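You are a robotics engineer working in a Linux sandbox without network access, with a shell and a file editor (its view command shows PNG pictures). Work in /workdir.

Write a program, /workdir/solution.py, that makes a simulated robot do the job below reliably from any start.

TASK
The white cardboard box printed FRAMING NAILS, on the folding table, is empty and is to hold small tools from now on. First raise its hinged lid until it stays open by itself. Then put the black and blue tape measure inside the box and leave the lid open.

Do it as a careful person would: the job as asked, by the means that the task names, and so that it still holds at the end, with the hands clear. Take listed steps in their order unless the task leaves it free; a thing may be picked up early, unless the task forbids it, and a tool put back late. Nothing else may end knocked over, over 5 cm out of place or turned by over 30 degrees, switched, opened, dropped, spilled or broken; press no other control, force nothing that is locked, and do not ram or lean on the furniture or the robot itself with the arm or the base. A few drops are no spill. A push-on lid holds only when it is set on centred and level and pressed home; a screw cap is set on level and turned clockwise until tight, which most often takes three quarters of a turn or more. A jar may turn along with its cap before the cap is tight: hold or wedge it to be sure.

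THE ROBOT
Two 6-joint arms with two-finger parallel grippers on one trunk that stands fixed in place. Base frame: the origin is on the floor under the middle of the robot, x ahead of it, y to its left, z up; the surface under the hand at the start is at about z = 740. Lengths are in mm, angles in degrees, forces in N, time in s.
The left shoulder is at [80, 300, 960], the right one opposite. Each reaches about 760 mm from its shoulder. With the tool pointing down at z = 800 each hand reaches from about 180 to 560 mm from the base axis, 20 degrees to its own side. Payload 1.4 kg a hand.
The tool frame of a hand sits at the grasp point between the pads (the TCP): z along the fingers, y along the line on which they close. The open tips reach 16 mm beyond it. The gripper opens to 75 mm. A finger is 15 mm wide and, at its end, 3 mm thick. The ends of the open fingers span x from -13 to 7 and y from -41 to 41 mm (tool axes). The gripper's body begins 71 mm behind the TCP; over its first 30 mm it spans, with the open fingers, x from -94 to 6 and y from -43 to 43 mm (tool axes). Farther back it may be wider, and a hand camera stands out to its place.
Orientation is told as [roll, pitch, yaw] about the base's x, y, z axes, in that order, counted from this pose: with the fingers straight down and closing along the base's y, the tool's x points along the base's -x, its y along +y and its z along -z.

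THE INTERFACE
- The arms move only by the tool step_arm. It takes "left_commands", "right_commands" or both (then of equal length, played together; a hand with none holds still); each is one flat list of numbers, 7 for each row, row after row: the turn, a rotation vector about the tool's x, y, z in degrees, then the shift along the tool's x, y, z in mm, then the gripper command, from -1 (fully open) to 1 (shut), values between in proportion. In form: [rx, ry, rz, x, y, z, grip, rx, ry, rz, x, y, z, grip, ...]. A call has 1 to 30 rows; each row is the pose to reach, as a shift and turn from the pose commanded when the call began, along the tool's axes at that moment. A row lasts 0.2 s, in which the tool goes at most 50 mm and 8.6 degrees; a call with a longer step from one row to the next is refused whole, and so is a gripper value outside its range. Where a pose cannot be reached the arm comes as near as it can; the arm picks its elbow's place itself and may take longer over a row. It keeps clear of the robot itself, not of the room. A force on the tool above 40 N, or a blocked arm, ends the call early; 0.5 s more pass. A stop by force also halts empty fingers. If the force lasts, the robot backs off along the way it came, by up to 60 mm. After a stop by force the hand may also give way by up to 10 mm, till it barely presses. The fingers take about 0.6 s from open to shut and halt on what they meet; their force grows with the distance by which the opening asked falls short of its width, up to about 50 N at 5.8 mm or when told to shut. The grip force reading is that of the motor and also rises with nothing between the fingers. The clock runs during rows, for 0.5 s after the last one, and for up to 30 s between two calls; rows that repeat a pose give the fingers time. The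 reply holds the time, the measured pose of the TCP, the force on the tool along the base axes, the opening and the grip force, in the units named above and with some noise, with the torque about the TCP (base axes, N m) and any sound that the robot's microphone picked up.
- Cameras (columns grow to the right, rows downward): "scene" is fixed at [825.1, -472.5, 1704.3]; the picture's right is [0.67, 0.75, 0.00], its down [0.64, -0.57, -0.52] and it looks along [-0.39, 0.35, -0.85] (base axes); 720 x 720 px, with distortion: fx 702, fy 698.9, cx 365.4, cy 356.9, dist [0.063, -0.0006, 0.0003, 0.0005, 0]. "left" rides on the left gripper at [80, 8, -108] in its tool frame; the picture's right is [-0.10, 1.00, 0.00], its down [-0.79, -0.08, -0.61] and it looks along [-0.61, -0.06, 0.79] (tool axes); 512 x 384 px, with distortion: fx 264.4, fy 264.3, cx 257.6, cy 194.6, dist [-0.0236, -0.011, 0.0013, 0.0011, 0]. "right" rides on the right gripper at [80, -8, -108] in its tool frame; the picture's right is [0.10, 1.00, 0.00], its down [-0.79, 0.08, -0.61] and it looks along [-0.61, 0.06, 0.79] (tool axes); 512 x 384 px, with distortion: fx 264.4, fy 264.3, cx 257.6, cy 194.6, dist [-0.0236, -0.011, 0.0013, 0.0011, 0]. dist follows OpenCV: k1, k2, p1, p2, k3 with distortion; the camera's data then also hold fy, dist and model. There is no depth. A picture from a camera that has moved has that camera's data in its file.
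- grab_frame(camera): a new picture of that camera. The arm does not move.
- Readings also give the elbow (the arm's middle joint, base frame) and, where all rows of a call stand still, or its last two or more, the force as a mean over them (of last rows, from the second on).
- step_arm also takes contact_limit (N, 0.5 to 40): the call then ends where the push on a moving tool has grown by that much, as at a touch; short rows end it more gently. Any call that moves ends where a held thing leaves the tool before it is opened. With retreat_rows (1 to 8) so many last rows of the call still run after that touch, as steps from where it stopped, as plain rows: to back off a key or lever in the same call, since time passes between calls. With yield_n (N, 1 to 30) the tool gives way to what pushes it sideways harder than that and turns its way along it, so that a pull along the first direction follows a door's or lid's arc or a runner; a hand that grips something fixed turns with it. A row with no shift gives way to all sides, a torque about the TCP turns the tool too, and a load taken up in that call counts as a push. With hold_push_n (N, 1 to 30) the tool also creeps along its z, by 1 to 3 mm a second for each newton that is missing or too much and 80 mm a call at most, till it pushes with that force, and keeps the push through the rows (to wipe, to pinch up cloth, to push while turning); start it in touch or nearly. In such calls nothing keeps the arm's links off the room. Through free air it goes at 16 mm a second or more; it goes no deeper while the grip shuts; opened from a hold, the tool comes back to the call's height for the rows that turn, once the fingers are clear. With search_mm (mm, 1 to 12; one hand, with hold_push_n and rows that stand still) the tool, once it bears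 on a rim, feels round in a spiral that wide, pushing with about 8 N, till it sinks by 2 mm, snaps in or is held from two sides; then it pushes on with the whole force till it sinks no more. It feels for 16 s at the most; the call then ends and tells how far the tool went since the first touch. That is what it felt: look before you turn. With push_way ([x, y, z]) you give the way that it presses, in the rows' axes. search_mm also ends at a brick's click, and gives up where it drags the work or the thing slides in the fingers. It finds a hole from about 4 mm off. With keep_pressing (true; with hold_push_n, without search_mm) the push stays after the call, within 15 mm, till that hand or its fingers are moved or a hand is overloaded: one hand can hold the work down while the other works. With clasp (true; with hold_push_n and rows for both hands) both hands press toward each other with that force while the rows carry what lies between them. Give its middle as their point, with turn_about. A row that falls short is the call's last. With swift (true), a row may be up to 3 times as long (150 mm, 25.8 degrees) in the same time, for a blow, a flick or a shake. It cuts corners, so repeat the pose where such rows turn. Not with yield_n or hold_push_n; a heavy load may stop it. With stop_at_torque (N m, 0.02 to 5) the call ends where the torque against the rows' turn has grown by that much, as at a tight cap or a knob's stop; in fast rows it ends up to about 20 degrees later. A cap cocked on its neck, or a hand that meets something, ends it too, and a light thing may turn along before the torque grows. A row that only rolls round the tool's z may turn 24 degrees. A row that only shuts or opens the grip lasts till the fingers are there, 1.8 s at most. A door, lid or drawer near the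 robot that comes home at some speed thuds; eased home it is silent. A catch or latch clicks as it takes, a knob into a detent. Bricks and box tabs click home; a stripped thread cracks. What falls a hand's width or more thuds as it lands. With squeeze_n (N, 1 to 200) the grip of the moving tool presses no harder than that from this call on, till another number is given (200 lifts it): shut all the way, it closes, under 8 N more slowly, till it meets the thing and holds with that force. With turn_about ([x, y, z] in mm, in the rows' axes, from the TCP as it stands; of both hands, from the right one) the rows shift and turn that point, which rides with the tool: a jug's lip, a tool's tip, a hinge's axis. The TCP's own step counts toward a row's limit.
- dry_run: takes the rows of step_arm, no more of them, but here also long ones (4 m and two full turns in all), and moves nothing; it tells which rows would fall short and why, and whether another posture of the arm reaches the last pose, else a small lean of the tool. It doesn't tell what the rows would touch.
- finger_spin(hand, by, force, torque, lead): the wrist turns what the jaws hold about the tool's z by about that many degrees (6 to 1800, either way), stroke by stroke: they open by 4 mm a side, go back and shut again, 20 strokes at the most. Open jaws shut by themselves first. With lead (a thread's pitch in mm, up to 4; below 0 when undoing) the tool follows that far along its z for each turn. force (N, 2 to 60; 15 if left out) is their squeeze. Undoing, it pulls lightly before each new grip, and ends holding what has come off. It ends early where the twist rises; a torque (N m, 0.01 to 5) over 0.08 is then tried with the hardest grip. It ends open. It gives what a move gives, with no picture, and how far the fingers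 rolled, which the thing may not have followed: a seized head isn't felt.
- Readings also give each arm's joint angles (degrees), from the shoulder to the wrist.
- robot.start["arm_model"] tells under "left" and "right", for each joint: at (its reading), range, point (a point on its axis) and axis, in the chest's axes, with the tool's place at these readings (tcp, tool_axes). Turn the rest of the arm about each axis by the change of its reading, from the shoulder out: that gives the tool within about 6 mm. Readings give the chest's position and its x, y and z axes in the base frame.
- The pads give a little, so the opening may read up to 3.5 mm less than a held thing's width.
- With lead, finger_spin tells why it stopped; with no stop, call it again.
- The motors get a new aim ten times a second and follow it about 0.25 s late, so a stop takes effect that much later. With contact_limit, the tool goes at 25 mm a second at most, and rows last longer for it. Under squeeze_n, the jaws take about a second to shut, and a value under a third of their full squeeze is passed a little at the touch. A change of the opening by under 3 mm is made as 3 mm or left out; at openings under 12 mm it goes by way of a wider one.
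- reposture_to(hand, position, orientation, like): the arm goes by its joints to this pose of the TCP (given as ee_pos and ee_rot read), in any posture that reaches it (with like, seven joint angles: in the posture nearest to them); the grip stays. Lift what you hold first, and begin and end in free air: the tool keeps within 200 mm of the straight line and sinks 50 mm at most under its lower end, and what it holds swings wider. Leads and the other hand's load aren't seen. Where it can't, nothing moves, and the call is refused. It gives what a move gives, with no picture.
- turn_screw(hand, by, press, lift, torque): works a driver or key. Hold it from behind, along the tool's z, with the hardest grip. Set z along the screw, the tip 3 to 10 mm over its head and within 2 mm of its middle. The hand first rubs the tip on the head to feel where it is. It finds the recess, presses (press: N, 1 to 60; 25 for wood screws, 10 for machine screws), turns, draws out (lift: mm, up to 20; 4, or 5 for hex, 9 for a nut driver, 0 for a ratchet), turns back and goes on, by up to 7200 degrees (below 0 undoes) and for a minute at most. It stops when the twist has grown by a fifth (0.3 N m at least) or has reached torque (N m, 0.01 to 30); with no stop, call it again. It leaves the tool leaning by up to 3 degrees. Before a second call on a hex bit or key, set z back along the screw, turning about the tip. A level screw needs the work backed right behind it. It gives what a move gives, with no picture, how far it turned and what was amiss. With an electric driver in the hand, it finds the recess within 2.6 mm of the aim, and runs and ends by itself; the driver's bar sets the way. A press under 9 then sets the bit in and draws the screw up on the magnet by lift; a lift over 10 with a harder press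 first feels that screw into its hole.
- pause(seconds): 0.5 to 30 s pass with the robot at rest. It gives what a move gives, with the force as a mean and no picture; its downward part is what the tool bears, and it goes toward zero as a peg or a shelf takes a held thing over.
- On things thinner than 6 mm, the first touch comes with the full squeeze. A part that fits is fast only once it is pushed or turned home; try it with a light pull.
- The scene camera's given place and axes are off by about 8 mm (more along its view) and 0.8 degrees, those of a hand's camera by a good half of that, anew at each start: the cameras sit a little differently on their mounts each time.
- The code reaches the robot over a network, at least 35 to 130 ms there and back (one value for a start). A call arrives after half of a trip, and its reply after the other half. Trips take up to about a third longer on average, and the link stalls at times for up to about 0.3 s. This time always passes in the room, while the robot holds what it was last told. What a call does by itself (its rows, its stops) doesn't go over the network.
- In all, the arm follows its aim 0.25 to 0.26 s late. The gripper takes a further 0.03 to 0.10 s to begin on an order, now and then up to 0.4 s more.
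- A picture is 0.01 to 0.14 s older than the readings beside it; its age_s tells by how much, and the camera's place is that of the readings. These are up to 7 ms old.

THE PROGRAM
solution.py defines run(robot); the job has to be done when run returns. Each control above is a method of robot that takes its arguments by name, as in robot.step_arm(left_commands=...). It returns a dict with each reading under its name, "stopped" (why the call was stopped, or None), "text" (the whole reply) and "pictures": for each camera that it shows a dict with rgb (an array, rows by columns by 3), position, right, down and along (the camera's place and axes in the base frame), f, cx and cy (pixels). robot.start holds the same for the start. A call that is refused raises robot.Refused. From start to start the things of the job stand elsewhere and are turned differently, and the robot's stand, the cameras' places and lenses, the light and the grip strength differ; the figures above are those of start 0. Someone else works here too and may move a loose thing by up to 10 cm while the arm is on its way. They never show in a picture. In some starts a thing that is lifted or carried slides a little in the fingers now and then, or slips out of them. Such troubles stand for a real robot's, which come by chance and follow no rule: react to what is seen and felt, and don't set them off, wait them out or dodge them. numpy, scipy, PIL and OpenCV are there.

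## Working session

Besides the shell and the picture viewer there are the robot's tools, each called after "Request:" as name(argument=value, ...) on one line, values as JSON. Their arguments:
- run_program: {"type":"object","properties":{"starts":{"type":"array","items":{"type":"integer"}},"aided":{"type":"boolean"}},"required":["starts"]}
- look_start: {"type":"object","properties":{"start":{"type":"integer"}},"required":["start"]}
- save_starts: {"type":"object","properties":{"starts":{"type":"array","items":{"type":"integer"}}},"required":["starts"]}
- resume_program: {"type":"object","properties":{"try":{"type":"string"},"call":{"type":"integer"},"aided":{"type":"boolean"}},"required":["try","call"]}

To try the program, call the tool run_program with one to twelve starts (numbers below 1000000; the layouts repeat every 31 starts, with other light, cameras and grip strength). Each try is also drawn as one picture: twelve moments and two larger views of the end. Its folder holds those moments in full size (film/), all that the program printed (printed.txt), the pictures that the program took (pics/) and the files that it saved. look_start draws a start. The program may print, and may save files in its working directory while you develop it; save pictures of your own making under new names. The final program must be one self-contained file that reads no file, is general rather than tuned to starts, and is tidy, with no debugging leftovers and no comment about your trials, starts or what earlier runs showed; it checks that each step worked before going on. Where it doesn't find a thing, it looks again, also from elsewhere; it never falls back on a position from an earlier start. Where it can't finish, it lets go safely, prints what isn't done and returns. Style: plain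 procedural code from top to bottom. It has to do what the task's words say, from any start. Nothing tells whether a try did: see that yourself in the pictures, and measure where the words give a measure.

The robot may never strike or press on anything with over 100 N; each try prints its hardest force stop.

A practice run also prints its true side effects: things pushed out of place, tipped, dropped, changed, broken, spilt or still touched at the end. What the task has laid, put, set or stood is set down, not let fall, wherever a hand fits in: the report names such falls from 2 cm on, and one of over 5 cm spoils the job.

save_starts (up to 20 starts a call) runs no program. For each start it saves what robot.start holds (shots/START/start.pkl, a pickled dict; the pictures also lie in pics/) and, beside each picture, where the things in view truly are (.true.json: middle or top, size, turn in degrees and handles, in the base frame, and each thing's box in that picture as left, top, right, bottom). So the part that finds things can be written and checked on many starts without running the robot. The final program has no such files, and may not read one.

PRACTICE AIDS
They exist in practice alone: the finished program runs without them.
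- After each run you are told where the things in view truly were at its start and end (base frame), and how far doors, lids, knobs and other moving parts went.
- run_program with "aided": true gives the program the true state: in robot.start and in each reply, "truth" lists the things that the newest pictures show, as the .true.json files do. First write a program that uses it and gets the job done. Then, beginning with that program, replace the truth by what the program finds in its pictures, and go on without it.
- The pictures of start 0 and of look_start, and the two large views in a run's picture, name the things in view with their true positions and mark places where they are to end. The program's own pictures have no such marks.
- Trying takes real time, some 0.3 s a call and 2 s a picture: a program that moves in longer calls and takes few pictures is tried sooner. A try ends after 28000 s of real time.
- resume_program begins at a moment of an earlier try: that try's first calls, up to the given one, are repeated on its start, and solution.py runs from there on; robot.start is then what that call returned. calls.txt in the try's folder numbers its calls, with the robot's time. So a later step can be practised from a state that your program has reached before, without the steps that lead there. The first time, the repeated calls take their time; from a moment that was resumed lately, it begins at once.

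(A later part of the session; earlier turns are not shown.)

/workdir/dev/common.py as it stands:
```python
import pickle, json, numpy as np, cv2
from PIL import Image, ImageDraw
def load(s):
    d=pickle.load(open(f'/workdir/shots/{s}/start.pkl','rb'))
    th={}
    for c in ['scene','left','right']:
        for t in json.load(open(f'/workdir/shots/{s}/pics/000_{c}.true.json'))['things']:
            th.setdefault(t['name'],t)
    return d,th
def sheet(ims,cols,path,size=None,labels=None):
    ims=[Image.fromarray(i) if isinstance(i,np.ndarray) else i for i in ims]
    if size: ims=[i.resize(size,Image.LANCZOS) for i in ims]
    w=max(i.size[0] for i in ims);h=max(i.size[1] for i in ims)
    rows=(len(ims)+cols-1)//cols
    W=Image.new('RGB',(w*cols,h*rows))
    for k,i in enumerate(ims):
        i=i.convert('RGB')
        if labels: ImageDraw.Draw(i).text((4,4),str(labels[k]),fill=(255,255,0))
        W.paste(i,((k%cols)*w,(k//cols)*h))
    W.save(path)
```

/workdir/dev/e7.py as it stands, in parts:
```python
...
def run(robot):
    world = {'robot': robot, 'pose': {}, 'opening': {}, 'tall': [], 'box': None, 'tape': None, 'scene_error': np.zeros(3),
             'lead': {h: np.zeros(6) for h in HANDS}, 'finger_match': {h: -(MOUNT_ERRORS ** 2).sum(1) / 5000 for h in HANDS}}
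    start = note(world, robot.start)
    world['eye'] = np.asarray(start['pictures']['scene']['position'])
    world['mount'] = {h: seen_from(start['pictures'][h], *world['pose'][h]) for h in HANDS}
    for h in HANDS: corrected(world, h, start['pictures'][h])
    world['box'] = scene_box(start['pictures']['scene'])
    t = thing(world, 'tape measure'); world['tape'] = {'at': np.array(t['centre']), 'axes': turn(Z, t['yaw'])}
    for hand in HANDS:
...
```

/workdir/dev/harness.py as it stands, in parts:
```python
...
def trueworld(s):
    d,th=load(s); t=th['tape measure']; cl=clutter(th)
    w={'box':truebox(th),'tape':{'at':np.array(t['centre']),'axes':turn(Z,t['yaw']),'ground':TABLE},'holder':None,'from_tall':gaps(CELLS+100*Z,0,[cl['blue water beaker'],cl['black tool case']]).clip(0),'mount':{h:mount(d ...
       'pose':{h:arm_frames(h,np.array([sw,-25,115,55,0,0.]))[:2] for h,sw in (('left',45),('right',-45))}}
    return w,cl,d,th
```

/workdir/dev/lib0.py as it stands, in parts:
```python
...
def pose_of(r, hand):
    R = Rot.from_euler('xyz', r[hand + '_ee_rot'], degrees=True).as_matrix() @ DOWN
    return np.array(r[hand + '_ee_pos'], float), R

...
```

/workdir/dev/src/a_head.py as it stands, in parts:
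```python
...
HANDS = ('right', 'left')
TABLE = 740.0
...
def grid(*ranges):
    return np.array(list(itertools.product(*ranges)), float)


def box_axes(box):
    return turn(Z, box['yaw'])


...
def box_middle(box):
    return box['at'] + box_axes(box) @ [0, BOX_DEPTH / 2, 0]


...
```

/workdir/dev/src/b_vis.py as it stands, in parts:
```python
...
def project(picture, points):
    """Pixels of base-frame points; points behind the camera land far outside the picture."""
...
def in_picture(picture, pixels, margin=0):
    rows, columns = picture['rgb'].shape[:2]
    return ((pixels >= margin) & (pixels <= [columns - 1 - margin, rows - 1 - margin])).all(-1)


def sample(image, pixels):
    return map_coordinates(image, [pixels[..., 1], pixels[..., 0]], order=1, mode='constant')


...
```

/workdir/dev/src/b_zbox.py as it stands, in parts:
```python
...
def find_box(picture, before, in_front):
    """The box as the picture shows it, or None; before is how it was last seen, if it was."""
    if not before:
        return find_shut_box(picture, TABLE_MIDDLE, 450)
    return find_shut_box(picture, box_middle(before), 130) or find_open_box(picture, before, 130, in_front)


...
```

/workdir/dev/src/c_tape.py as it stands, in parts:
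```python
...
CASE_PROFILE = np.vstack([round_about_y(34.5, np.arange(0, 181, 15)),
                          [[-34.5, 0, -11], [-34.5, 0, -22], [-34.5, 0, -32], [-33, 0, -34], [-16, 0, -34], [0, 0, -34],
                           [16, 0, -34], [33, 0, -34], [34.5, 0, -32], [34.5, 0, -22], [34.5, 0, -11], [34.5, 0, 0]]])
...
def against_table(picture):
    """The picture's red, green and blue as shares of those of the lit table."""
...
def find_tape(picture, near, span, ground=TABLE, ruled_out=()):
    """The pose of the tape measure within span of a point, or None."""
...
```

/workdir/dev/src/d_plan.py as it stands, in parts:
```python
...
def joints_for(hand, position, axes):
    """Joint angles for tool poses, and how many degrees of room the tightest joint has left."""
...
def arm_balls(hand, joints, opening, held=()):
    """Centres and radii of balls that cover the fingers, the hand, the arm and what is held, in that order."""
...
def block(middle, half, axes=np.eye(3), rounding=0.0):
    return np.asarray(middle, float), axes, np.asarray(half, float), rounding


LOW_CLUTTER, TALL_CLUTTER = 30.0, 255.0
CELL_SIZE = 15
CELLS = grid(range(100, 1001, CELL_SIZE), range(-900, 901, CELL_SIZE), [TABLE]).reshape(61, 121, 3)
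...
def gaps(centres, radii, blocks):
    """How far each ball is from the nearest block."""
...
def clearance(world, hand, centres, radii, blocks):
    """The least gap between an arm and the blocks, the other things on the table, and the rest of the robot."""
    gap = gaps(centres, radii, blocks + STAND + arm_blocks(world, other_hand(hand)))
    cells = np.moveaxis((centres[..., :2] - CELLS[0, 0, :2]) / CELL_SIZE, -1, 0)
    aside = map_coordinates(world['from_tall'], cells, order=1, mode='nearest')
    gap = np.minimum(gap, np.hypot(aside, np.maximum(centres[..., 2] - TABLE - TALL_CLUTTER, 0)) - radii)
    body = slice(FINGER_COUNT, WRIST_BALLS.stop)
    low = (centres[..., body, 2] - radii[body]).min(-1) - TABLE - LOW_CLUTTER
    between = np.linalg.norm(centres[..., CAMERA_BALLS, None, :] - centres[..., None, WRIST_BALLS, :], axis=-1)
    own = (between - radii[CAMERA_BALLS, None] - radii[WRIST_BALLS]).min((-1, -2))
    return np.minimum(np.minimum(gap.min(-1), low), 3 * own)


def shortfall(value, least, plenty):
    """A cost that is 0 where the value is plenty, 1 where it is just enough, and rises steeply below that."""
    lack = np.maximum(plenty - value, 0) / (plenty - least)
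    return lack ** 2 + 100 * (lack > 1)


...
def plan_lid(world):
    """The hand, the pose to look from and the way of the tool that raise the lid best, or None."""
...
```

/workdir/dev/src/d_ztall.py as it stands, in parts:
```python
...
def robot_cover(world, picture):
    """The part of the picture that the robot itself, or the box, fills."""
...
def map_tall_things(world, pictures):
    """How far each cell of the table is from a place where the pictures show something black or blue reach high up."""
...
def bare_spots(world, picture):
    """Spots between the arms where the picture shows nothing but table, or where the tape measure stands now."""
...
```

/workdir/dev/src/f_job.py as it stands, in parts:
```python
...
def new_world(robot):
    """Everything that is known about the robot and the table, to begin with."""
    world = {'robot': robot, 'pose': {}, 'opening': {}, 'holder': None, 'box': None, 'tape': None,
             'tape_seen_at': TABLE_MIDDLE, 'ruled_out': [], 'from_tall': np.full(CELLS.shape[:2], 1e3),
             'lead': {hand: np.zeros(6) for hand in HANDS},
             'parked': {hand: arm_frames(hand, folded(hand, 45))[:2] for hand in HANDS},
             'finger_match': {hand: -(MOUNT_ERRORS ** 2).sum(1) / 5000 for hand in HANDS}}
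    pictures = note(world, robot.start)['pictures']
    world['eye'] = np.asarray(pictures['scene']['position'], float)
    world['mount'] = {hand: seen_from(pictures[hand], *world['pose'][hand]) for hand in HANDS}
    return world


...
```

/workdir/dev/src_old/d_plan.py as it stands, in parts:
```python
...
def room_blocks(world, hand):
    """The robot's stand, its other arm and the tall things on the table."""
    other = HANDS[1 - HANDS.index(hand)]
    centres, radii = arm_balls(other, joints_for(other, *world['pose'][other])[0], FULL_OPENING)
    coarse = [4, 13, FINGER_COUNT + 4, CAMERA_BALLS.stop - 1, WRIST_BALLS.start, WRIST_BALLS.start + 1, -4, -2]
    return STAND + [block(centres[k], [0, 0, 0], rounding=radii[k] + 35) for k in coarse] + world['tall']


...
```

Request:
run_program(starts=[0,1,5,13,21,23], aided=true)

```text
start 0: the program ran to its end; ended at 56 s after 22 calls; force stops 0; side effects: none; picture: runs/010_start0/film.png
truly, at the start (base frame, mm): framing nail box lid middle [573.0, -246.0, 826.0], turned to -0.0 degrees (shut 0.0, open 125.0); tape measure middle [433.0, 71.0, 773.0], turned -180.0 degrees; battery charger middle [375.0, 470.0, 779.0], turned 98.0 degrees; framing nail box middle [572.0, -245.0, 782.0], turned 24.0 degrees; hammer middle [565.0, 120.0, 756.0], turned 94.0 degrees; battery pack middle [539.0, 503.0, 766.0], turned 110.0 degrees; blue water beaker middle [675.0, 140.0, 870.0], turned 90.0 degrees; ear defenders middle [690.0, 450.0, 781.0], turned 170.0 degrees; black tool case lid middle [618.0, -655.0, 933.0], turned to -0.0 degrees (shut 0.0, open 115.0); black tool case middle [615.0, -655.0, 832.0], turned 87.0 degrees
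truly, at the end (base frame, mm): framing nail box lid middle [573.0, -246.0, 826.0], turned to -0.0 degrees (shut 0.0, open 125.0); tape measure middle [433.0, 71.0, 773.0], turned -180.0 degrees; battery charger middle [375.0, 470.0, 779.0], turned 98.0 degrees; battery pack middle [539.0, 503.0, 766.0], turned 110.0 degrees; black tool case lid middle [618.0, -655.0, 933.0], turned to -0.0 degrees (shut 0.0, open 115.0)
truly, parts that move: framing nail box lid turns from 0 (shut) to 125 (open) degrees: -0 at the start, -0 to -0 on the way, -0 at the end; black tool case lid turns from 0 (shut) to 115 (open) degrees: -0 at the start, -0 to -0 on the way, -0 at the end
Not done: the lid is not open.

start 1: the program ran to its end; ended at 99 s after 46 calls; force stops 0; side effects: none; picture: runs/010_start1/film.png
truly, at the start (base frame, mm): framing nail box lid middle [624.0, -176.0, 826.0], turned to -0.0 degrees (shut 0.0, open 125.0); tape measure middle [378.0, 191.0, 773.0], turned -2.0 degrees; hammer middle [565.0, 170.0, 756.0], turned 94.0 degrees; battery charger middle [375.0, 520.0, 779.0], turned 98.0 degrees; framing nail box middle [625.0, -175.0, 782.0], turned -65.0 degrees; blue water beaker middle [675.0, 190.0, 870.0], turned 90.0 degrees; battery pack middle [539.0, 553.0, 766.0], turned 110.0 degrees; black tool case lid middle [618.0, -605.0, 933.0], turned to -0.0 degrees (shut 0.0, open 115.0); black tool case middle [615.0, -605.0, 832.0], turned 87.0 degrees; ear defenders middle [690.0, 500.0, 781.0], turned 170.0 degrees
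truly, at the end (base frame, mm): framing nail box lid middle [736.0, -123.0, 895.0], turned to 119.5 degrees (shut 0.0, open 125.0); tape measure middle [631.0, -178.0, 776.0], turned 31.0 degrees; battery charger middle [375.0, 520.0, 779.0], turned 98.0 degrees; battery pack middle [539.0, 553.0, 766.0], turned 110.0 degrees; black tool case lid middle [618.0, -605.0, 933.0], turned to -0.0 degrees (shut 0.0, open 115.0)
truly, parts that move: framing nail box lid turns from 0 (shut) to 125 (open) degrees: -0 at the start, -0 to 119.5 on the way, 119.5 at the end; black tool case lid turns from 0 (shut) to 115 (open) degrees: -0 at the start, -0 to -0 on the way, -0 at the end; short lag screw tub lid turns from 0 (shut) to 115 (open) degrees: -0 at the start, -0 to -0 on the way, -0 at the end; long lag screw tub lid turns from 0 (shut) to 115 (open) degrees: -0 at the start, -0 to -0 on the way, -0 at the end
The lid is open and the tape measure is in the box.

start 5: the program ran to its end; ended at 151 s after 59 calls; force stops 0; side effects: none; picture: runs/010_start5/film.png
truly, at the start (base frame, mm): framing nail box lid middle [373.0, -247.0, 826.0], turned to -0.0 degrees (shut 0.0, open 125.0); tape measure middle [448.0, 91.0, 773.0], turned -37.0 degrees; framing nail box middle [374.0, -246.0, 782.0], turned -24.0 degrees; battery charger middle [375.0, 470.0, 779.0], turned 98.0 degrees; hammer middle [565.0, 120.0, 756.0], turned 94.0 degrees; battery pack middle [539.0, 503.0, 766.0], turned 110.0 degrees; blue water beaker middle [675.0, 140.0, 870.0], turned 90.0 degrees; ear defenders middle [690.0, 450.0, 781.0], turned 170.0 degrees; black tool case lid middle [618.0, -655.0, 933.0], turned to -0.0 degrees (shut 0.0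, open 115.0); black tool case middle [615.0, -655.0, 832.0], turned 87.0 degrees
truly, at the end (base frame, mm): framing nail box lid middle [424.0, -136.0, 896.0], turned to 118.4 degrees (shut 0.0, open 125.0); tape measure middle [364.0, -240.0, 776.0], turned -107.0 degrees; battery charger middle [375.0, 470.0, 779.0], turned 98.0 degrees; battery pack middle [539.0, 503.0, 766.0], turned 110.0 degrees
truly, parts that move: framing nail box lid turns from 0 (shut) to 125 (open) degrees: -0 at the start, -0 to 118.4 on the way, 118.4 at the end; black tool case lid turns from 0 (shut) to 115 (open) degrees: -0 at the start, -0 to -0 on the way, -0 at the end; short lag screw tub lid turns from 0 (shut) to 115 (open) degrees: -0 at the start, -0 to -0 on the way, -0 at the end; long lag screw tub lid turns from 0 (shut) to 115 (open) degrees: -0 at the start, -0 to -0 on the way, -0 at the end
The lid is open and the tape measure is in the box.

start 13: the program ran to its end; ended at 148 s after 79 calls; force stops 0; side effects: none; picture: runs/010_start13/film.png
truly, at the start (base frame, mm): framing nail box lid middle [474.0, -105.0, 826.0], turned to -0.0 degrees (shut 0.0, open 125.0); tape measure middle [343.0, 59.0, 773.0], turned -104.0 degrees; hammer middle [565.0, 170.0, 756.0], turned 94.0 degrees; framing nail box middle [474.0, -103.0, 782.0], turned 3.0 degrees; battery charger middle [375.0, 520.0, 779.0], turned 98.0 degrees; blue water beaker middle [675.0, 190.0, 870.0], turned 90.0 degrees; battery pack middle [539.0, 553.0, 766.0], turned 110.0 degrees; black tool case middle [615.0, -605.0, 832.0], turned 87.0 degrees; ear defenders middle [690.0, 500.0, 781.0], turned 170.0 degrees
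truly, at the end (base frame, mm): framing nail box lid middle [467.0, 18.0, 896.0], turned to 118.6 degrees (shut 0.0, open 125.0); tape measure middle [436.0, -106.0, 776.0], turned 176.0 degrees; framing nail box inside top [474.0, -102.0, 743.0], turned 3.0 degrees; battery charger middle [375.0, 520.0, 779.0], turned 98.0 degrees; black tool case lid middle [618.0, -605.0, 933.0], turned to -0.0 degrees (shut 0.0, open 115.0); battery pack middle [539.0, 553.0, 766.0], turned 110.0 degrees; black tool case middle [615.0, -605.0, 832.0], turned 87.0 degrees
truly, parts that move: framing nail box lid turns from 0 (shut) to 125 (open) degrees: -0 at the start, -0 to 118.6 on the way, 118.6 at the end; black tool case lid turns from 0 (shut) to 115 (open) degrees: -0 at the start, -0 to -0 on the way, -0 at the end; short lag screw tub lid turns from 0 (shut) to 115 (open) degrees: -0 at the start, -0 to -0 on the way, -0 at the end; long lag screw tub lid turns from 0 (shut) to 115 (open) degrees: -0 at the start, -0 to -0 on the way, -0 at the end
The lid is open and the tape measure is in the box.

start 21: the program ran to its end; ended at 103 s after 55 calls; force stops 1, the hardest at 40 N; side effects: none; picture: runs/010_start21/film.png
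truly, at the start (base frame, mm): framing nail box lid middle [466.0, -124.0, 826.0], turned to -0.0 degrees (shut 0.0, open 125.0); tape measure middle [659.0, 164.0, 773.0], turned 34.0 degrees; framing nail box middle [465.0, -126.0, 782.0], turned 156.0 degrees; black tool case lid middle [363.0, -582.0, 933.0], turned to -0.0 degrees (shut 0.0, open 115.0); black tool case middle [361.0, -580.0, 832.0], turned 42.0 degrees; spirit level middle [460.0, -672.0, 854.0], turned 46.0 degrees; level rest block middle [456.0, -675.0, 784.0], turned 46.0 degrees
truly, at the end (base frame, mm): framing nail box lid middle [416.0, -240.0, 895.0], turned to 119.4 degrees (shut 0.0, open 125.0); tape measure middle [457.0, -83.0, 776.0], turned -1.0 degrees; framing nail box inside top [466.0, -129.0, 743.0], turned 156.0 degrees; black tool case lid middle [363.0, -582.0, 933.0], turned to -0.0 degrees (shut 0.0, open 115.0); black tool case middle [361.0, -580.0, 832.0], turned 42.0 degrees; lag screw case lid middle [143.0, -759.0, 1012.0], turned to -0.0 degrees (shut 0.0, open 115.0); lag screw case middle [141.0, -757.0, 963.0], turned 41.0 degrees; cordless drill chuck middle [337.0, -795.0, 950.0], turned to 0.0 degrees (shut 0.0, open 360.0); spirit level middle [460.0, -672.0, 854.0], turned 46.0 degrees; parts organiser lid middle [126.0, -790.0, 916.0], turned to -0.0 degrees (shut 0.0, open 115.0); parts organiser middle [124.0, -788.0, 825.0], turned 48.0 degrees; cordless drill middle [315.0, -891.0, 886.0], turned 77.0 degrees
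truly, parts that move: framing nail box lid turns from 0 (shut) to 125 (open) degrees: -0 at the start, -0 to 119.4 on the way, 119.4 at the end; black tool case lid turns from 0 (shut) to 115 (open) degrees: -0 at the start, -0 to -0 on the way, -0 at the end; lag screw case lid turns from 0 (shut) to 115 (open) degrees: -0 at the start, -0 to -0 on the way, -0 at the end; parts organiser lid turns from 0 (shut) to 115 (open) degrees: -0 at the start, -0 to -0 on the way, -0 at the end; cordless drill chuck turns from 0 (shut) to 360 (open) degrees: 0 at the start, 0 to 0 on the way, 0 at the end
The lid is open and the tape measure is in the box.

start 23: the program ran to its end; ended at 157 s after 76 calls; force stops 0; side effects: none; picture: runs/010_start23/film.png
truly, at the start (base frame, mm): framing nail box lid middle [585.0, -124.0, 826.0], turned to -0.0 degrees (shut 0.0, open 125.0); tape measure middle [436.0, 313.0, 773.0], turned -82.0 degrees; hammer middle [565.0, 270.0, 756.0], turned 94.0 degrees; blue water beaker middle [675.0, 290.0, 870.0], turned 90.0 degrees; framing nail box middle [584.0, -125.0, 782.0], turned 142.0 degrees; black tool case lid middle [618.0, -505.0, 933.0], turned to -0.0 degrees (shut 0.0, open 115.0); black tool case middle [615.0, -505.0, 832.0], turned 87.0 degrees; battery charger middle [375.0, 620.0, 779.0], turned 98.0 degrees; battery pack middle [539.0, 653.0, 766.0], turned 110.0 degrees; spirit level middle [750.0, -500.0, 854.0], turned 91.0 degrees; level rest block middle [750.0, -505.0, 784.0], turned 91.0 degrees
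truly, at the end (base frame, mm): framing nail box lid middle [509.0, -225.0, 896.0], turned to 119.2 degrees (shut 0.0, open 125.0); tape measure middle [533.0, -92.0, 776.0], turned 161.0 degrees; framing nail box inside top [585.0, -131.0, 743.0], turned 141.0 degrees; battery charger middle [375.0, 620.0, 779.0], turned 98.0 degrees; black tool case lid middle [618.0, -505.0, 933.0], turned to -0.0 degrees (shut 0.0, open 115.0); black tool case middle [615.0, -505.0, 832.0], turned 87.0 degrees; battery pack middle [539.0, 653.0, 766.0], turned 110.0 degrees
truly, parts that move: framing nail box lid turns from 0 (shut) to 125 (open) degrees: -0 at the start, -0 to 119.2 on the way, 119.2 at the end; black tool case lid turns from 0 (shut) to 115 (open) degrees: -0 at the start, -0 to -0 on the way, -0 at the end; short lag screw tub lid turns from 0 (shut) to 115 (open) degrees: -0 at the start, -0 to -0 on the way, -0 at the end; long lag screw tub lid turns from 0 (shut) to 115 (open) degrees: -0 at the start, -0 to -0 on the way, -0 at the end
The lid is open and the tape measure is in the box.
```

```bash
cd /workdir/runs && head -12 010_start0/log.txt; for s in 1 21 23; do echo == $s; cut -c1-170 010_start$s/log.txt; done; cat 010_start21/calls.txt | tail -32 | cut -c1-150
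```

```text
  0.0 box err [-10.  11.] 0 lid 0 [84] | lid -0 shift [0. 0. 0.] 0 | tape [433.0, 71.0, 773.0] -180.0 1
  0.0 tape err [-16.  17.   1.] 2 w30 score 1.25
  0.0 box err [-10.  11.] 0 lid 0 [84]
  0.0 tape err [-16.  18.   1.] 3 w30 score 1.25
  0.0 box err [-10.  11.] 0 lid 0 [84]
  0.0 tape err [-16.  18.   1.] 3 w30 score 1.25
  0.0 box err [-10.  11.] 0 lid 0 [84]
  0.0 tape err [-16.  18.   1.] 3 w30 score 1.25
  0.0 box err [-10.  11.] 0 lid 0 [84]
  0.0 tape err [-16.  18.   1.] 3 w30 score 1.26
  0.0 box err [-10.  11.] 0 lid 0 [84]
  0.0 tape err [-16.  18.   1.] 3 w30 score 1.25
== 1
  0.0 box err [ 0. -2.] -0 lid 0 [84] | lid -0 shift [0. 0. 0.] 0 | tape [378.0, 191.0, 773.0] -2.0 1
  0.0 tape err [ 2. -8.  1.] 0 w30 score 1.46
  0.0 right lid plan 2.1 [ 0.3 15.2 51.9 28.1  0.8]
  0.0 right lettering 71 off [1. 0. 0.] skew 1.8
  0.0 stay err [ 0. -2.] -0 lid 0 [84]
  0.0 stay err [ 0. -2.] -0 lid 0 [84]
  0.0 box err [ 1. -3.] -0 lid 118 [83. 32.] | lid 120 shift [ 0. -2.  0.] 0
  0.0 tape err [ 2. -8.  1.] 0 w30 score 1.47
  0.0 right take 3.6 heading 10 tilt 38 inside True
  0.0 tape err [-4.  2.  4.] -3 w30 score 0.94
  0.0 tape err [-2.  4.  2.] -1 w30 score 0.90
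 63.3 right gripped 31.7 err [2.2 2.6 2.8] | tape [379.0, 197.0, 774.0] 10.0 2
 67.0 right put 1.4 inside True open 31.7 | tape [330.0, 181.0, 834.0] 11.0 5
 67.0 stay err [ 0. -3.] -0 lid 119 [39. 28.] | tape [629.0, -177.0, 889.0] 31.0 3
 82.2 right down 7.3 sunk 10.7 fz -1.7 | tape [627.0, -178.0, 782.0] 31.0 3
 83.0 right down 4.9 sunk 2.4 fz -1.6 | tape [630.0, -177.0, 780.0] 31.0 3
 83.8 right down 2.8 sunk 2.1 fz -1.7 | tape [631.0, -177.0, 778.0] 31.0 3
 84.6 right down 2.2 sunk 0.6 fz 0.5 | tape [632.0, -176.0, 778.0] 31.0 2
 85.4 right down 2.0 sunk 0.2 fz 1.2
 88.5 right let go | tape [631.0, -178.0, 776.0] 31.0 1
 88.5 tape None
 88.5 box err [ 1. -3.] -0 lid 118 [82. 32.]
 88.5 tape err [-1. -3. -2.] -2 w30 score 0.86
 88.5 end None
== 21
  0.0 box err [2. 2.] 0 lid 0 [84] | lid -0 shift [0. 0. 0.] 0 | tape [659.0, 164.0, 773.0] 34.0 1
  0.0 tape err [2. 4. 1.] 1 w30 score 1.21
  0.0 left lid plan 2.0 [ 0.4 14.5 47.5 33.4  0.9]
  0.0 left lettering 69 off [-12. -13.   9.] skew 5.4
  0.0 stay err [2. 2.] 0 lid 0 [83]
  0.0 stay err [2. 2.] 0 lid 0 [84]
  0.0 box err [5. 4.] -0 lid 119 [102.  32.] | lid 119 shift [ 1. -5.  0.] 0
  0.0 tape err [2. 3. 1.] 1 w30 score 1.19
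  0.0 left take 7.0 heading 23 tilt 38 inside True
  0.0 tape err [ 10. -11.   3.] -6 w30 score 0.94
  0.0 tape err [11. -9.  6.] -4 w30 score 0.91
 66.5 left gripped 31.6 err [-4.8  0.8 -7.8] | tape [658.0, 168.0, 774.0] 17.0 2
 68.7 left STOP stopped in row 3 (left hand): the force on the tool passed its limit at 40 N (the readings are from after the stop); the commanded pose is now the measure
 68.7 left put 3.1 inside True open 31.6
 68.7 stay err [4. 3.] 0 lid 116 [76. 16.] | tape [452.0, -82.0, 890.0] 0.0 3
 83.1 left down 16.3 sunk 10.6 fz -2.4 | tape [451.0, -80.0, 797.0] -1.0 4
 83.9 left down 15.3 sunk 1.0 fz -2.8 | tape [457.0, -86.0, 796.0] -1.0 3
 84.7 left down 10.3 sunk 5.0 fz -1.0 | tape [453.0, -83.0, 792.0] 0.0 3
 85.5 left down 5.4 sunk 4.9 fz -0.3 | tape [454.0, -84.0, 787.0] -1.0 3
 86.3 left down 0.3 sunk 5.1 fz -0.3 | tape [453.0, -83.0, 782.0] -1.0 3
 87.1 left down -2.2 sunk 2.5 fz -0.2 | tape [455.0, -85.0, 779.0] 0.0 3
 88.0 left down -3.7 sunk 1.5 fz 1.0 | tape [455.0, -85.0, 778.0] 0.0 3
 88.8 left down -4.1 sunk 0.4 fz 1.4
 89.6 left down -4.2 sunk 0.1 fz 5.4 | tape [456.0, -85.0, 778.0] -1.0 3
 92.0 left let go | lid 119 shift [ 1. -3.  0.] 0 | tape [457.0, -83.0, 776.0] -1.0 1
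 92.0 tape err [ 39. -40.  -6.] 8 w30 score 0.72
 92.0 box err [4. 3.] 0 lid 118 [101.  34.]
 92.0 end None
== 23
  0.0 box err [-2. 13.] -1 lid 0 [84] | lid -0 shift [0. 0. 0.] 0 | tape [436.0, 313.0, 773.0] -82.0 1
  0.0 tape err [ 4. 20.  1.] -2 w30 score 0.93
  0.0 left lid plan 4.3 [ 0.5 12.3 14.6 28.   1.3]
  0.0 left lettering 73 off [  1. -20.  -3.] skew 2.5
  0.0 stay err [-2. 13.] -1 lid 0 [84]
  0.0 stay err [-2. 13.] -1 lid 0 [84]
  0.0 box err [-3. 13.] -1 lid 119 [84. 33.] | lid 119 shift [ 5. -4.  0.] -1
  0.0 tape err [ 3. 19.  1.] -3 w30 score 0.92
  0.0 left take 6.8 heading -85 tilt 0 inside False
  0.0 tape err [-2. 13. 13.] 2 w30 score 0.87
  0.0 tape err [-2. 12. 13.] 3 w30 score 0.85
 66.0 left gripped 31.8 err [-0.5  0.6  0.3] | tape [436.0, 313.0, 773.0] -80.0 1
 69.7 left put 6.8 inside False open 31.7 | tape [432.0, 313.0, 858.0] -79.0 4
 69.7 stay err [-3. 13.] -1 lid 119 [80. 33.] | tape [311.0, 53.0, 852.0] -106.0 4
 78.5 left down 20.3 sunk 0.3 fz 5.5 | tape [309.0, 54.0, 775.0] -106.0 3
 79.3 left down 20.1 sunk 0.2 fz 8.3
 80.1 left down 19.9 sunk 0.2 fz 12.6
 82.5 left let go | tape [309.0, 54.0, 773.0] -107.0 1
 82.5 tape err [ 3. 12. 13.] -2 w30 score 0.68
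 82.5 box err [-3. 13.] -1 lid 119 [85. 33.]
 82.5 tape err [-2. 18.  1.] -2 w30 score 1.20
 82.5 right take 3.3 heading 71 tilt 30 inside True
 82.5 tape err [-3. 24. 10.] 15 w30 score 0.97
 82.5 tape err [ 1. 40. -0.] -0 w30 score 1.09
 82.5 right take 3.3 heading 73 tilt 30 inside True
 82.5 tape err [-2. 23. 10.] 15 w30 score 0.84
 82.5 tape err [ 1. 40. -1.] 0 w30 score 1.10
 82.5 right take 3.3 heading 74 tilt 30 inside True
 82.5 tape err [-1. 25.  6.] 17 w30 score 0.89
 82.5 tape err [ 0. 37.  0.] 4 w30 score 1.10
123.4 right gripped 31.7 err [2.5 3.  1.7] | tape [309.0, 55.0, 774.0] -108.0 2
127.2 right put 2.7 inside True open 31.7 | tape [292.0, 16.0, 854.0] -108.0 4
127.2 stay err [-2. 12.] -1 lid 119 [47. 26.] | tape [532.0, -87.0, 891.0] 161.0 1
139.2 right down 7.4 sunk 8.5 fz -1.1 | tape [531.0, -93.0, 786.0] 161.0 2
140.0 right down 4.4 sunk 3.0 fz -0.9 | tape [534.0, -91.0, 783.0] 161.0 2
140.9 right down 0.5 sunk 3.9 fz -0.7 | tape [533.0, -91.0, 779.0] 161.0 2
141.7 right down -1.0 sunk 1.5 fz -0.6 | tape [533.0, -91.0, 778.0] 161.0 2
142.5 right down -1.3 sunk 0.3 fz 1.8
143.3 right down -1.6 sunk 0.3 fz 2.9
145.7 right let go | tape [533.0, -92.0, 776.0] 161.0 1
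145.7 tape err [10. 16.  1.] 4 w30 score 1.13
145.7 box err [-3. 13.] -1 lid 119 [82. 34.]
145.7 end None
24 47.9 s grab_frame
25 56.6 s step_arm
26 56.7 s grab_frame
27 58.8 s step_arm
28 59.6 s step_arm
29 60.5 s step_arm
30 61.3 s step_arm
31 61.4 s grab_frame
32 64.6 s step_arm
33 66.5 s step_arm
34 68.7 s step_arm
35 73.7 s step_arm
36 74.8 s step_arm
37 75.6 s step_arm
38 75.7 s grab_frame
39 82.3 s step_arm
40 83.1 s step_arm
41 83.9 s step_arm
42 84.7 s step_arm
43 85.5 s step_arm
44 86.3 s step_arm
45 87.1 s step_arm
46 88.0 s step_arm
47 88.8 s step_arm
48 89.6 s step_arm
49 90.4 s step_arm
50 92.0 s step_arm
51 94.6 s step_arm
52 96.4 s step_arm
53 96.5 s grab_frame
54 103.3 s step_arm
55 103.4 s grab_frame
```

```bash
cd /workdir/dev && cat >> harness.py <<'E'
def kept(run,s):
    K=pickle.load(open(glob.glob(f'/workdir/runs/{run:03d}_start{s}/kept.pkl')[0],'rb'))
    for k in K: k['picture']['rgb']=cv2.imdecode(k['picture']['rgb'],1)
    return K
def draw_tape(im,pic,t,col=(0,255,0)):
    for y in (-14.7,14.7):
        px=project(pic,t['at']+(CASE_PROFILE+[0,y,0])@t['axes'].T); cv2.polylines(im,[(px*16).round().astype(np.int32)],True,col,1,cv2.LINE_AA,4)
E
cat > z.py <<'E'
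from harness import *
ims=[];labs=[]
for s in (23,1,21):
  for i,k in enumerate(kept(10,s)):
    if k['camera']=='scene' or not k['box'] or k['box']['lid']<100: continue
    pic=k['picture']; tt=k['truth']['tape measure']; t=find_tape(pic,np.array(tt['centre']),130)
    im=pic['rgb'].copy()
    if t: draw_tape(im,pic,t)
    ims.append(im[:290,60:450]); labs.append('%d/%d %s'%(s,i,t and ((t['at']-tt['centre']).round(),np.round(t['dbg'],2))))
sheet(ims[:5]+ims[9:],4,'z.png',labels=labs[:5]+labs[9:])
E
python z.py
```

```text
(no output)
```

View /workdir/dev/z.png

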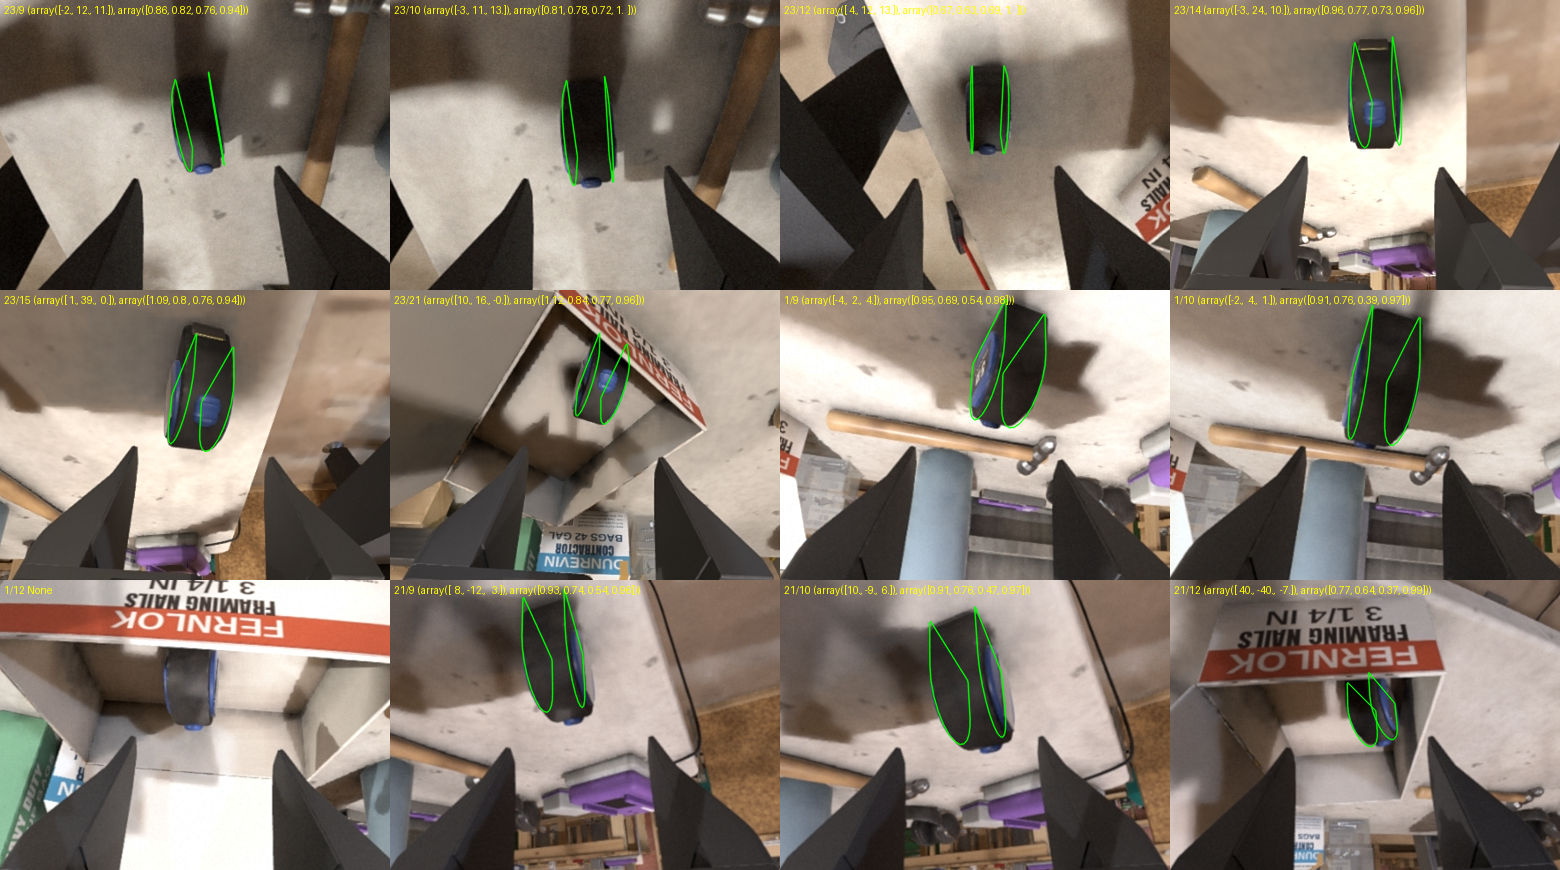

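```bash
cd /workdir/dev && cat > t5.py <<'E'
from harness import *
import sys
exec(open('dbg.py').read())
ims=[];labs=[]
for f in sorted(glob.glob('../runs/%03d_start*/kept.pkl'%int(sys.argv[1]))):
    s=int(f.split('_start')[1].split('/')[0]); K=kept(int(sys.argv[1]),s)
    w,cl,d,th=trueworld(s%31); true_tall=w['from_tall']
    poses0={h:pose_of(d,h) for h in HANDS}
    pics=[k['picture'] for k in K[:5]]+[dict(d['pictures'][h],poses=poses0) for h in HANDS]
    w['box']=find_box(pics[4],None,[])
    w['from_tall']=map_tall_things(w,pics)
    cells,filled,free,tall=w['dbg']
    im=np.dstack([np.clip(filled*8,0,255),np.clip(free*4,0,255),tall*255]).astype(np.uint8)
    im=np.ascontiguousarray(cv2.resize(im,None,fx=4,fy=4,interpolation=cv2.INTER_NEAREST))
    def px(p): return (int((p[1]+900)/15*4+2),int((p[0]-100)/15*4+2))
    def draw(b,col):
        m,A,h,r=b; c=[px(m+A@((h+r)*[i,j,0])) for i,j in((1,1),(1,-1),(-1,-1),(-1,1))]; cv2.polylines(im,[np.array(c)],True,col)
    for n in('black tool case','blue water beaker'): draw(cl[n],(255,255,0))
    draw(block(box_middle(w['box']),[117,80,0],box_axes(w['box'])),(0,255,255)); cv2.circle(im,px(w['tape']['at']),6,(0,255,255))
    for b in bare_spots(w,pics[4]): cv2.circle(im,px(b),1,(255,255,255))
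    p=plan_lid(w); w['from_tall']=true_tall; p2=plan_lid(w)
    ims.append(im); labs.append('%d %s true %s'%(s,p and round(p['cost'],1),p2 and round(p2['cost'],1)))
    print(s,p and np.round(p['dbg'],1),p2 and np.round(p2['dbg'],1))
sheet(ims,3,'z.png',labels=labs)
E
python t5.py 10
```

```text
0 None [ 0.7 16.4 19.  23.3  1. ]
1 [ 0.3 15.2 51.9 28.1  0.8] [ 0.3 15.2 51.9 28.1  0.8]
13 [ 0.4 33.8 46.4 44.   0.9] [ 0.4 33.8 46.4 44.   0.9]
21 [ 0.4 14.5 47.5 33.4  0.9] [ 0.4 14.5 47.5 33.4  0.9]
23 [ 0.5 12.3 14.6 28.   1.3] [ 0.5 12.3 14.6 28.   1.3]
5 [ 0.6 33.1 43.4 39.3  0.7] [ 0.6 33.1 43.4 39.3  0.7]
```

View /workdir/dev/z.png

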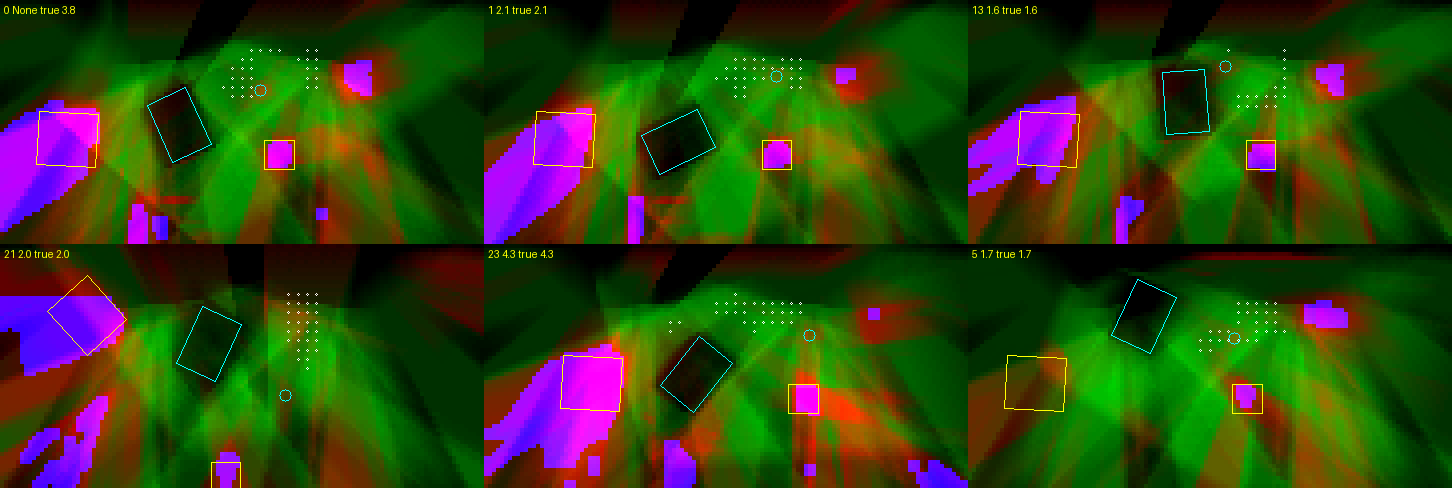

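```bash
cd /workdir/dev && cat > z.py <<'E'
from harness import *
ims=[]
K=kept(10,5)
for i in (2,3,4):
    pic=K[i]['picture']; r,g,b=against_table(pic)+0.03
    ims.append(cv2.resize(pic['rgb'],(384,288) if i<4 else (384,384)))
for s in (0,1,5,13,21,23):
  w,cl,d,th=trueworld(s); K=kept(10,s); out=[]
  for i in (3,4):
    pic=K[i]['picture']; r,g,b=against_table(pic)+0.03; m,A,h,_=cl['black tool case']
    px=project(pic,m+grid((-70,0,70),(-60,0,60),(-70,0,50))@A.T); ok=in_picture(pic,px)&(sample(robot_cover(w,pic),px)<.1)
    if ok.any(): out.append((i,np.percentile(sample(g,px[ok]),[20,80]).round(2),np.percentile(sample(b/r,px[ok]),[20,80]).round(2)))
  print(s,out)
sheet(ims,3,'z.png')
for s in (0,3,12,17,20,25):
    w,cl,d,th=trueworld(s); p=plan_lid(w); B=box_axes(w['box'])
    j,_=joints_for(p['hand'],w['box']['at']+p['places']@B.T,np.array([B@p['axes']]*len(p['places']))); c,r=arm_balls(p['hand'],j,0)
    g=gaps(c,r,[cl['black tool case']]); k=np.unravel_index(g.argmin(),g.shape); z=p['axes'][:,2]
    print(s,round(p['cost'],1),np.round(p['dbg'],1),'pose,ball',k,g.min().round(),c[k].round(),g.min(1)[:4].round(),'head %.0f tilt %.0f'%(np.degrees(np.arctan2(z[0],-z[1])), np.degrees(np.arccos(-z[2]))))
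E
python z.py
```

```text
0 [(4, array([0.26, 0.28]), array([1.04, 1.05]))]
1 [(4, array([0.26, 0.28]), array([1.  , 1.01]))]
5 [(4, array([0.23, 0.24]), array([0.97, 0.99]))]
13 []
21 [(4, array([0.15, 0.35]), array([0.95, 1.02]))]
23 []Traceback (most recent call last):
  File "/workdir/dev/z.py", line 17, in <module>
    j,_=joints_for(p['hand'],w['box']['at']+p['places']@B.T,np.array([B@p['axes']]*len(p['places']))); c,r=arm_balls(p['hand'],j,0)
                   ~^^^^^^^^
TypeError: 'NoneType' object is not subscriptable
```

View /workdir/dev/z.png

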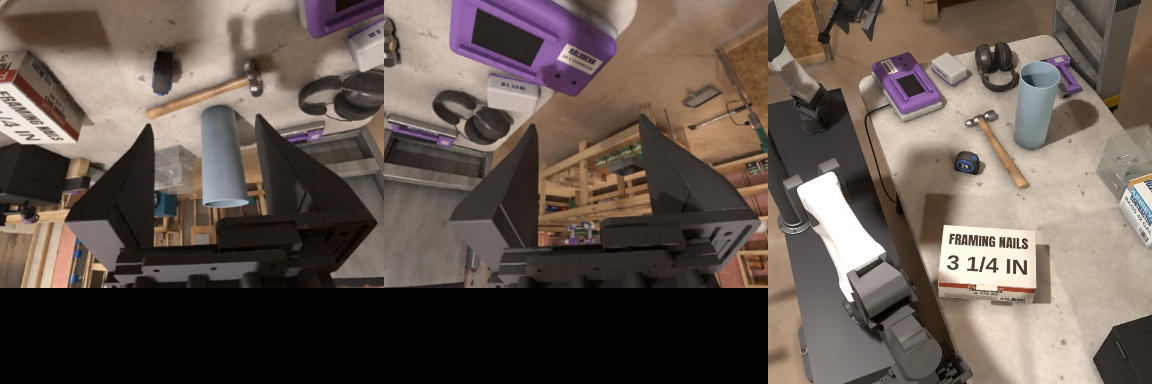

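```bash
cd /workdir/dev && python - <<'E'
p='/workdir/dev/src/d_plan.py'; s=open(p).read()
s=s.replace('''    aside = map_coordinates(world['from_tall'], cells, order=1, mode='nearest')
    gap = np.minimum(gap, np.hypot(aside, np.maximum(centres[..., 2] - TABLE - TALL_CLUTTER, 0)) - radii)
''','''    for top, distances in world['tall']:
        aside = map_coordinates(distances, cells, order=1, mode='nearest')
        gap = np.minimum(gap, np.hypot(aside, np.maximum(centres[..., 2] - top, 0)) - radii)
''')
s=s.replace("LOW_CLUTTER, TALL_CLUTTER = 30.0, 255.0","LOW_CLUTTER, BLACK_CLUTTER, BLUE_CLUTTER = 30.0, 205.0, 260.0")
s=s.replace("    return lack ** 2 + 100 * (lack > 1)","    return lack ** 2 + 120 * np.maximum(lack - 1, 0)")
open(p,'w').write(s)
p='/workdir/dev/src/f_job.py'; s=open(p).read()
s=s.replace("'from_tall': np.full(CELLS.shape[:2], 1e3)","'tall': []").replace("world['from_tall']","world['tall']")
open(p,'w').write(s)
p='/workdir/dev/harness.py'; s=open(p).read()
s=s.replace("'from_tall':gaps(CELLS+100*Z,0,[cl['blue water beaker'],cl['black tool case']]).clip(0)","'tall':[(1000,gaps(CELLS+100*Z,0,[cl['blue water beaker']]).clip(0)),(945,gaps(CELLS+100*Z,0,[cl['black tool case']]).clip(0))]")
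open(p,'w').write(s)
E
cat > z.py <<'E'
from harness import *
ims=[]
for s in (0,1,5,13,21,23):
  w,cl,d,th=trueworld(s); K=kept(10,s); out=[]
  for i in (1,):
    pic=K[i]['picture']; r,g,b=against_table(pic)+0.03; m,A,h,_=cl['black tool case']
    px=project(pic,m+grid((-70,0,70),(-60,0,60),(-70,0,50))@A.T); ok=in_picture(pic,px)&(sample(robot_cover(w,pic),px)<.1)
    if ok.any(): out.append((i,np.percentile(sample(g,px[ok]),[20,80]).round(2),np.percentile(sample(b/r,px[ok]),[20,80]).round(2)))
    im=pic['rgb'].copy()
    for z in(-1,1): cv2.polylines(im,[project(pic,m+(np.array([[1,1,z],[1,-1,z],[-1,-1,z],[-1,1,z]])*h)@A.T).astype(np.int32)],True,(0,255,0))
    ims.append(im[:280])
  print(s,out)
sheet(ims,3,'z.png')
for s in (0,3,12,17,20,25):
    w,cl,d,th=trueworld(s); p=plan_lid(w); B=box_axes(w['box'])
    j,_=joints_for(p['hand'],w['box']['at']+p['places']@B.T,np.array([B@p['axes']]*len(p['places']))); c,r=arm_balls(p['hand'],j,0)
    g=gaps(c,r,[cl['black tool case']]); k=np.unravel_index(g.argmin(),g.shape); z=p['axes'][:,2]
    print(s,round(p['cost'],1),np.round(p['dbg'],1),'pose,ball',np.array(k),g.min().round(),c[k].round(),g.min(1)[:4].round(),'head %.0f tilt %.0f'%(np.degrees(np.arctan2(z[0],-z[1])), np.degrees(np.arccos(-z[2]))))
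E
python z.py
```

```text
0 [(1, array([0.16, 0.2 ]), array([0.92, 0.97]))]
1 [(1, array([0.17, 0.2 ]), array([0.95, 0.98]))]
5 [(1, array([0.3 , 0.32]), array([0.85, 0.88]))]
13 [(1, array([0.17, 0.19]), array([0.95, 0.98]))]
21 [(1, array([0.18, 0.22]), array([0.96, 1.04]))]
23 [(1, array([0.19, 0.21]), array([0.95, 0.98]))]
0 19.0 [ 0.7 10.3 19.  12.4  1. ] pose,ball [ 0 30] 12.0 [ 602. -494.  948.] [12. 60. 60. 63.] head -60 tilt 45
3 2.8 [ 0.7 45.5 19.  41.1  1. ] pose,ball [ 0 30] 40.0 [ 417. -434.  961.] [40. 59. 60. 66.] head -60 tilt 45
12 3.5 [ 0.3 38.2 17.1 29.2  1.2] pose,ball [ 1 30] 33.0 [ 454. -465.  955.] [45. 33. 34. 41.] head -70 tilt 55
17 2.7 [ 0.7 50.  19.  45.   1. ] pose,ball [ 0 30] 62.0 [ 449. -420.  959.] [62. 82. 82. 86.] head -60 tilt 45
20 2.7 [ 0.7 53.6 19.  45.   1. ] pose,ball [ 0 30] 58.0 [ 469. -410.  968.] [58. 76. 77. 83.] head -60 tilt 45
25 1.8 [ 0.6 39.9 44.4 43.3  0.9] pose,ball [ 2 30] 66.0 [ 458. -407.  963.] [68. 67. 66. 72.] head -30 tilt 55
```

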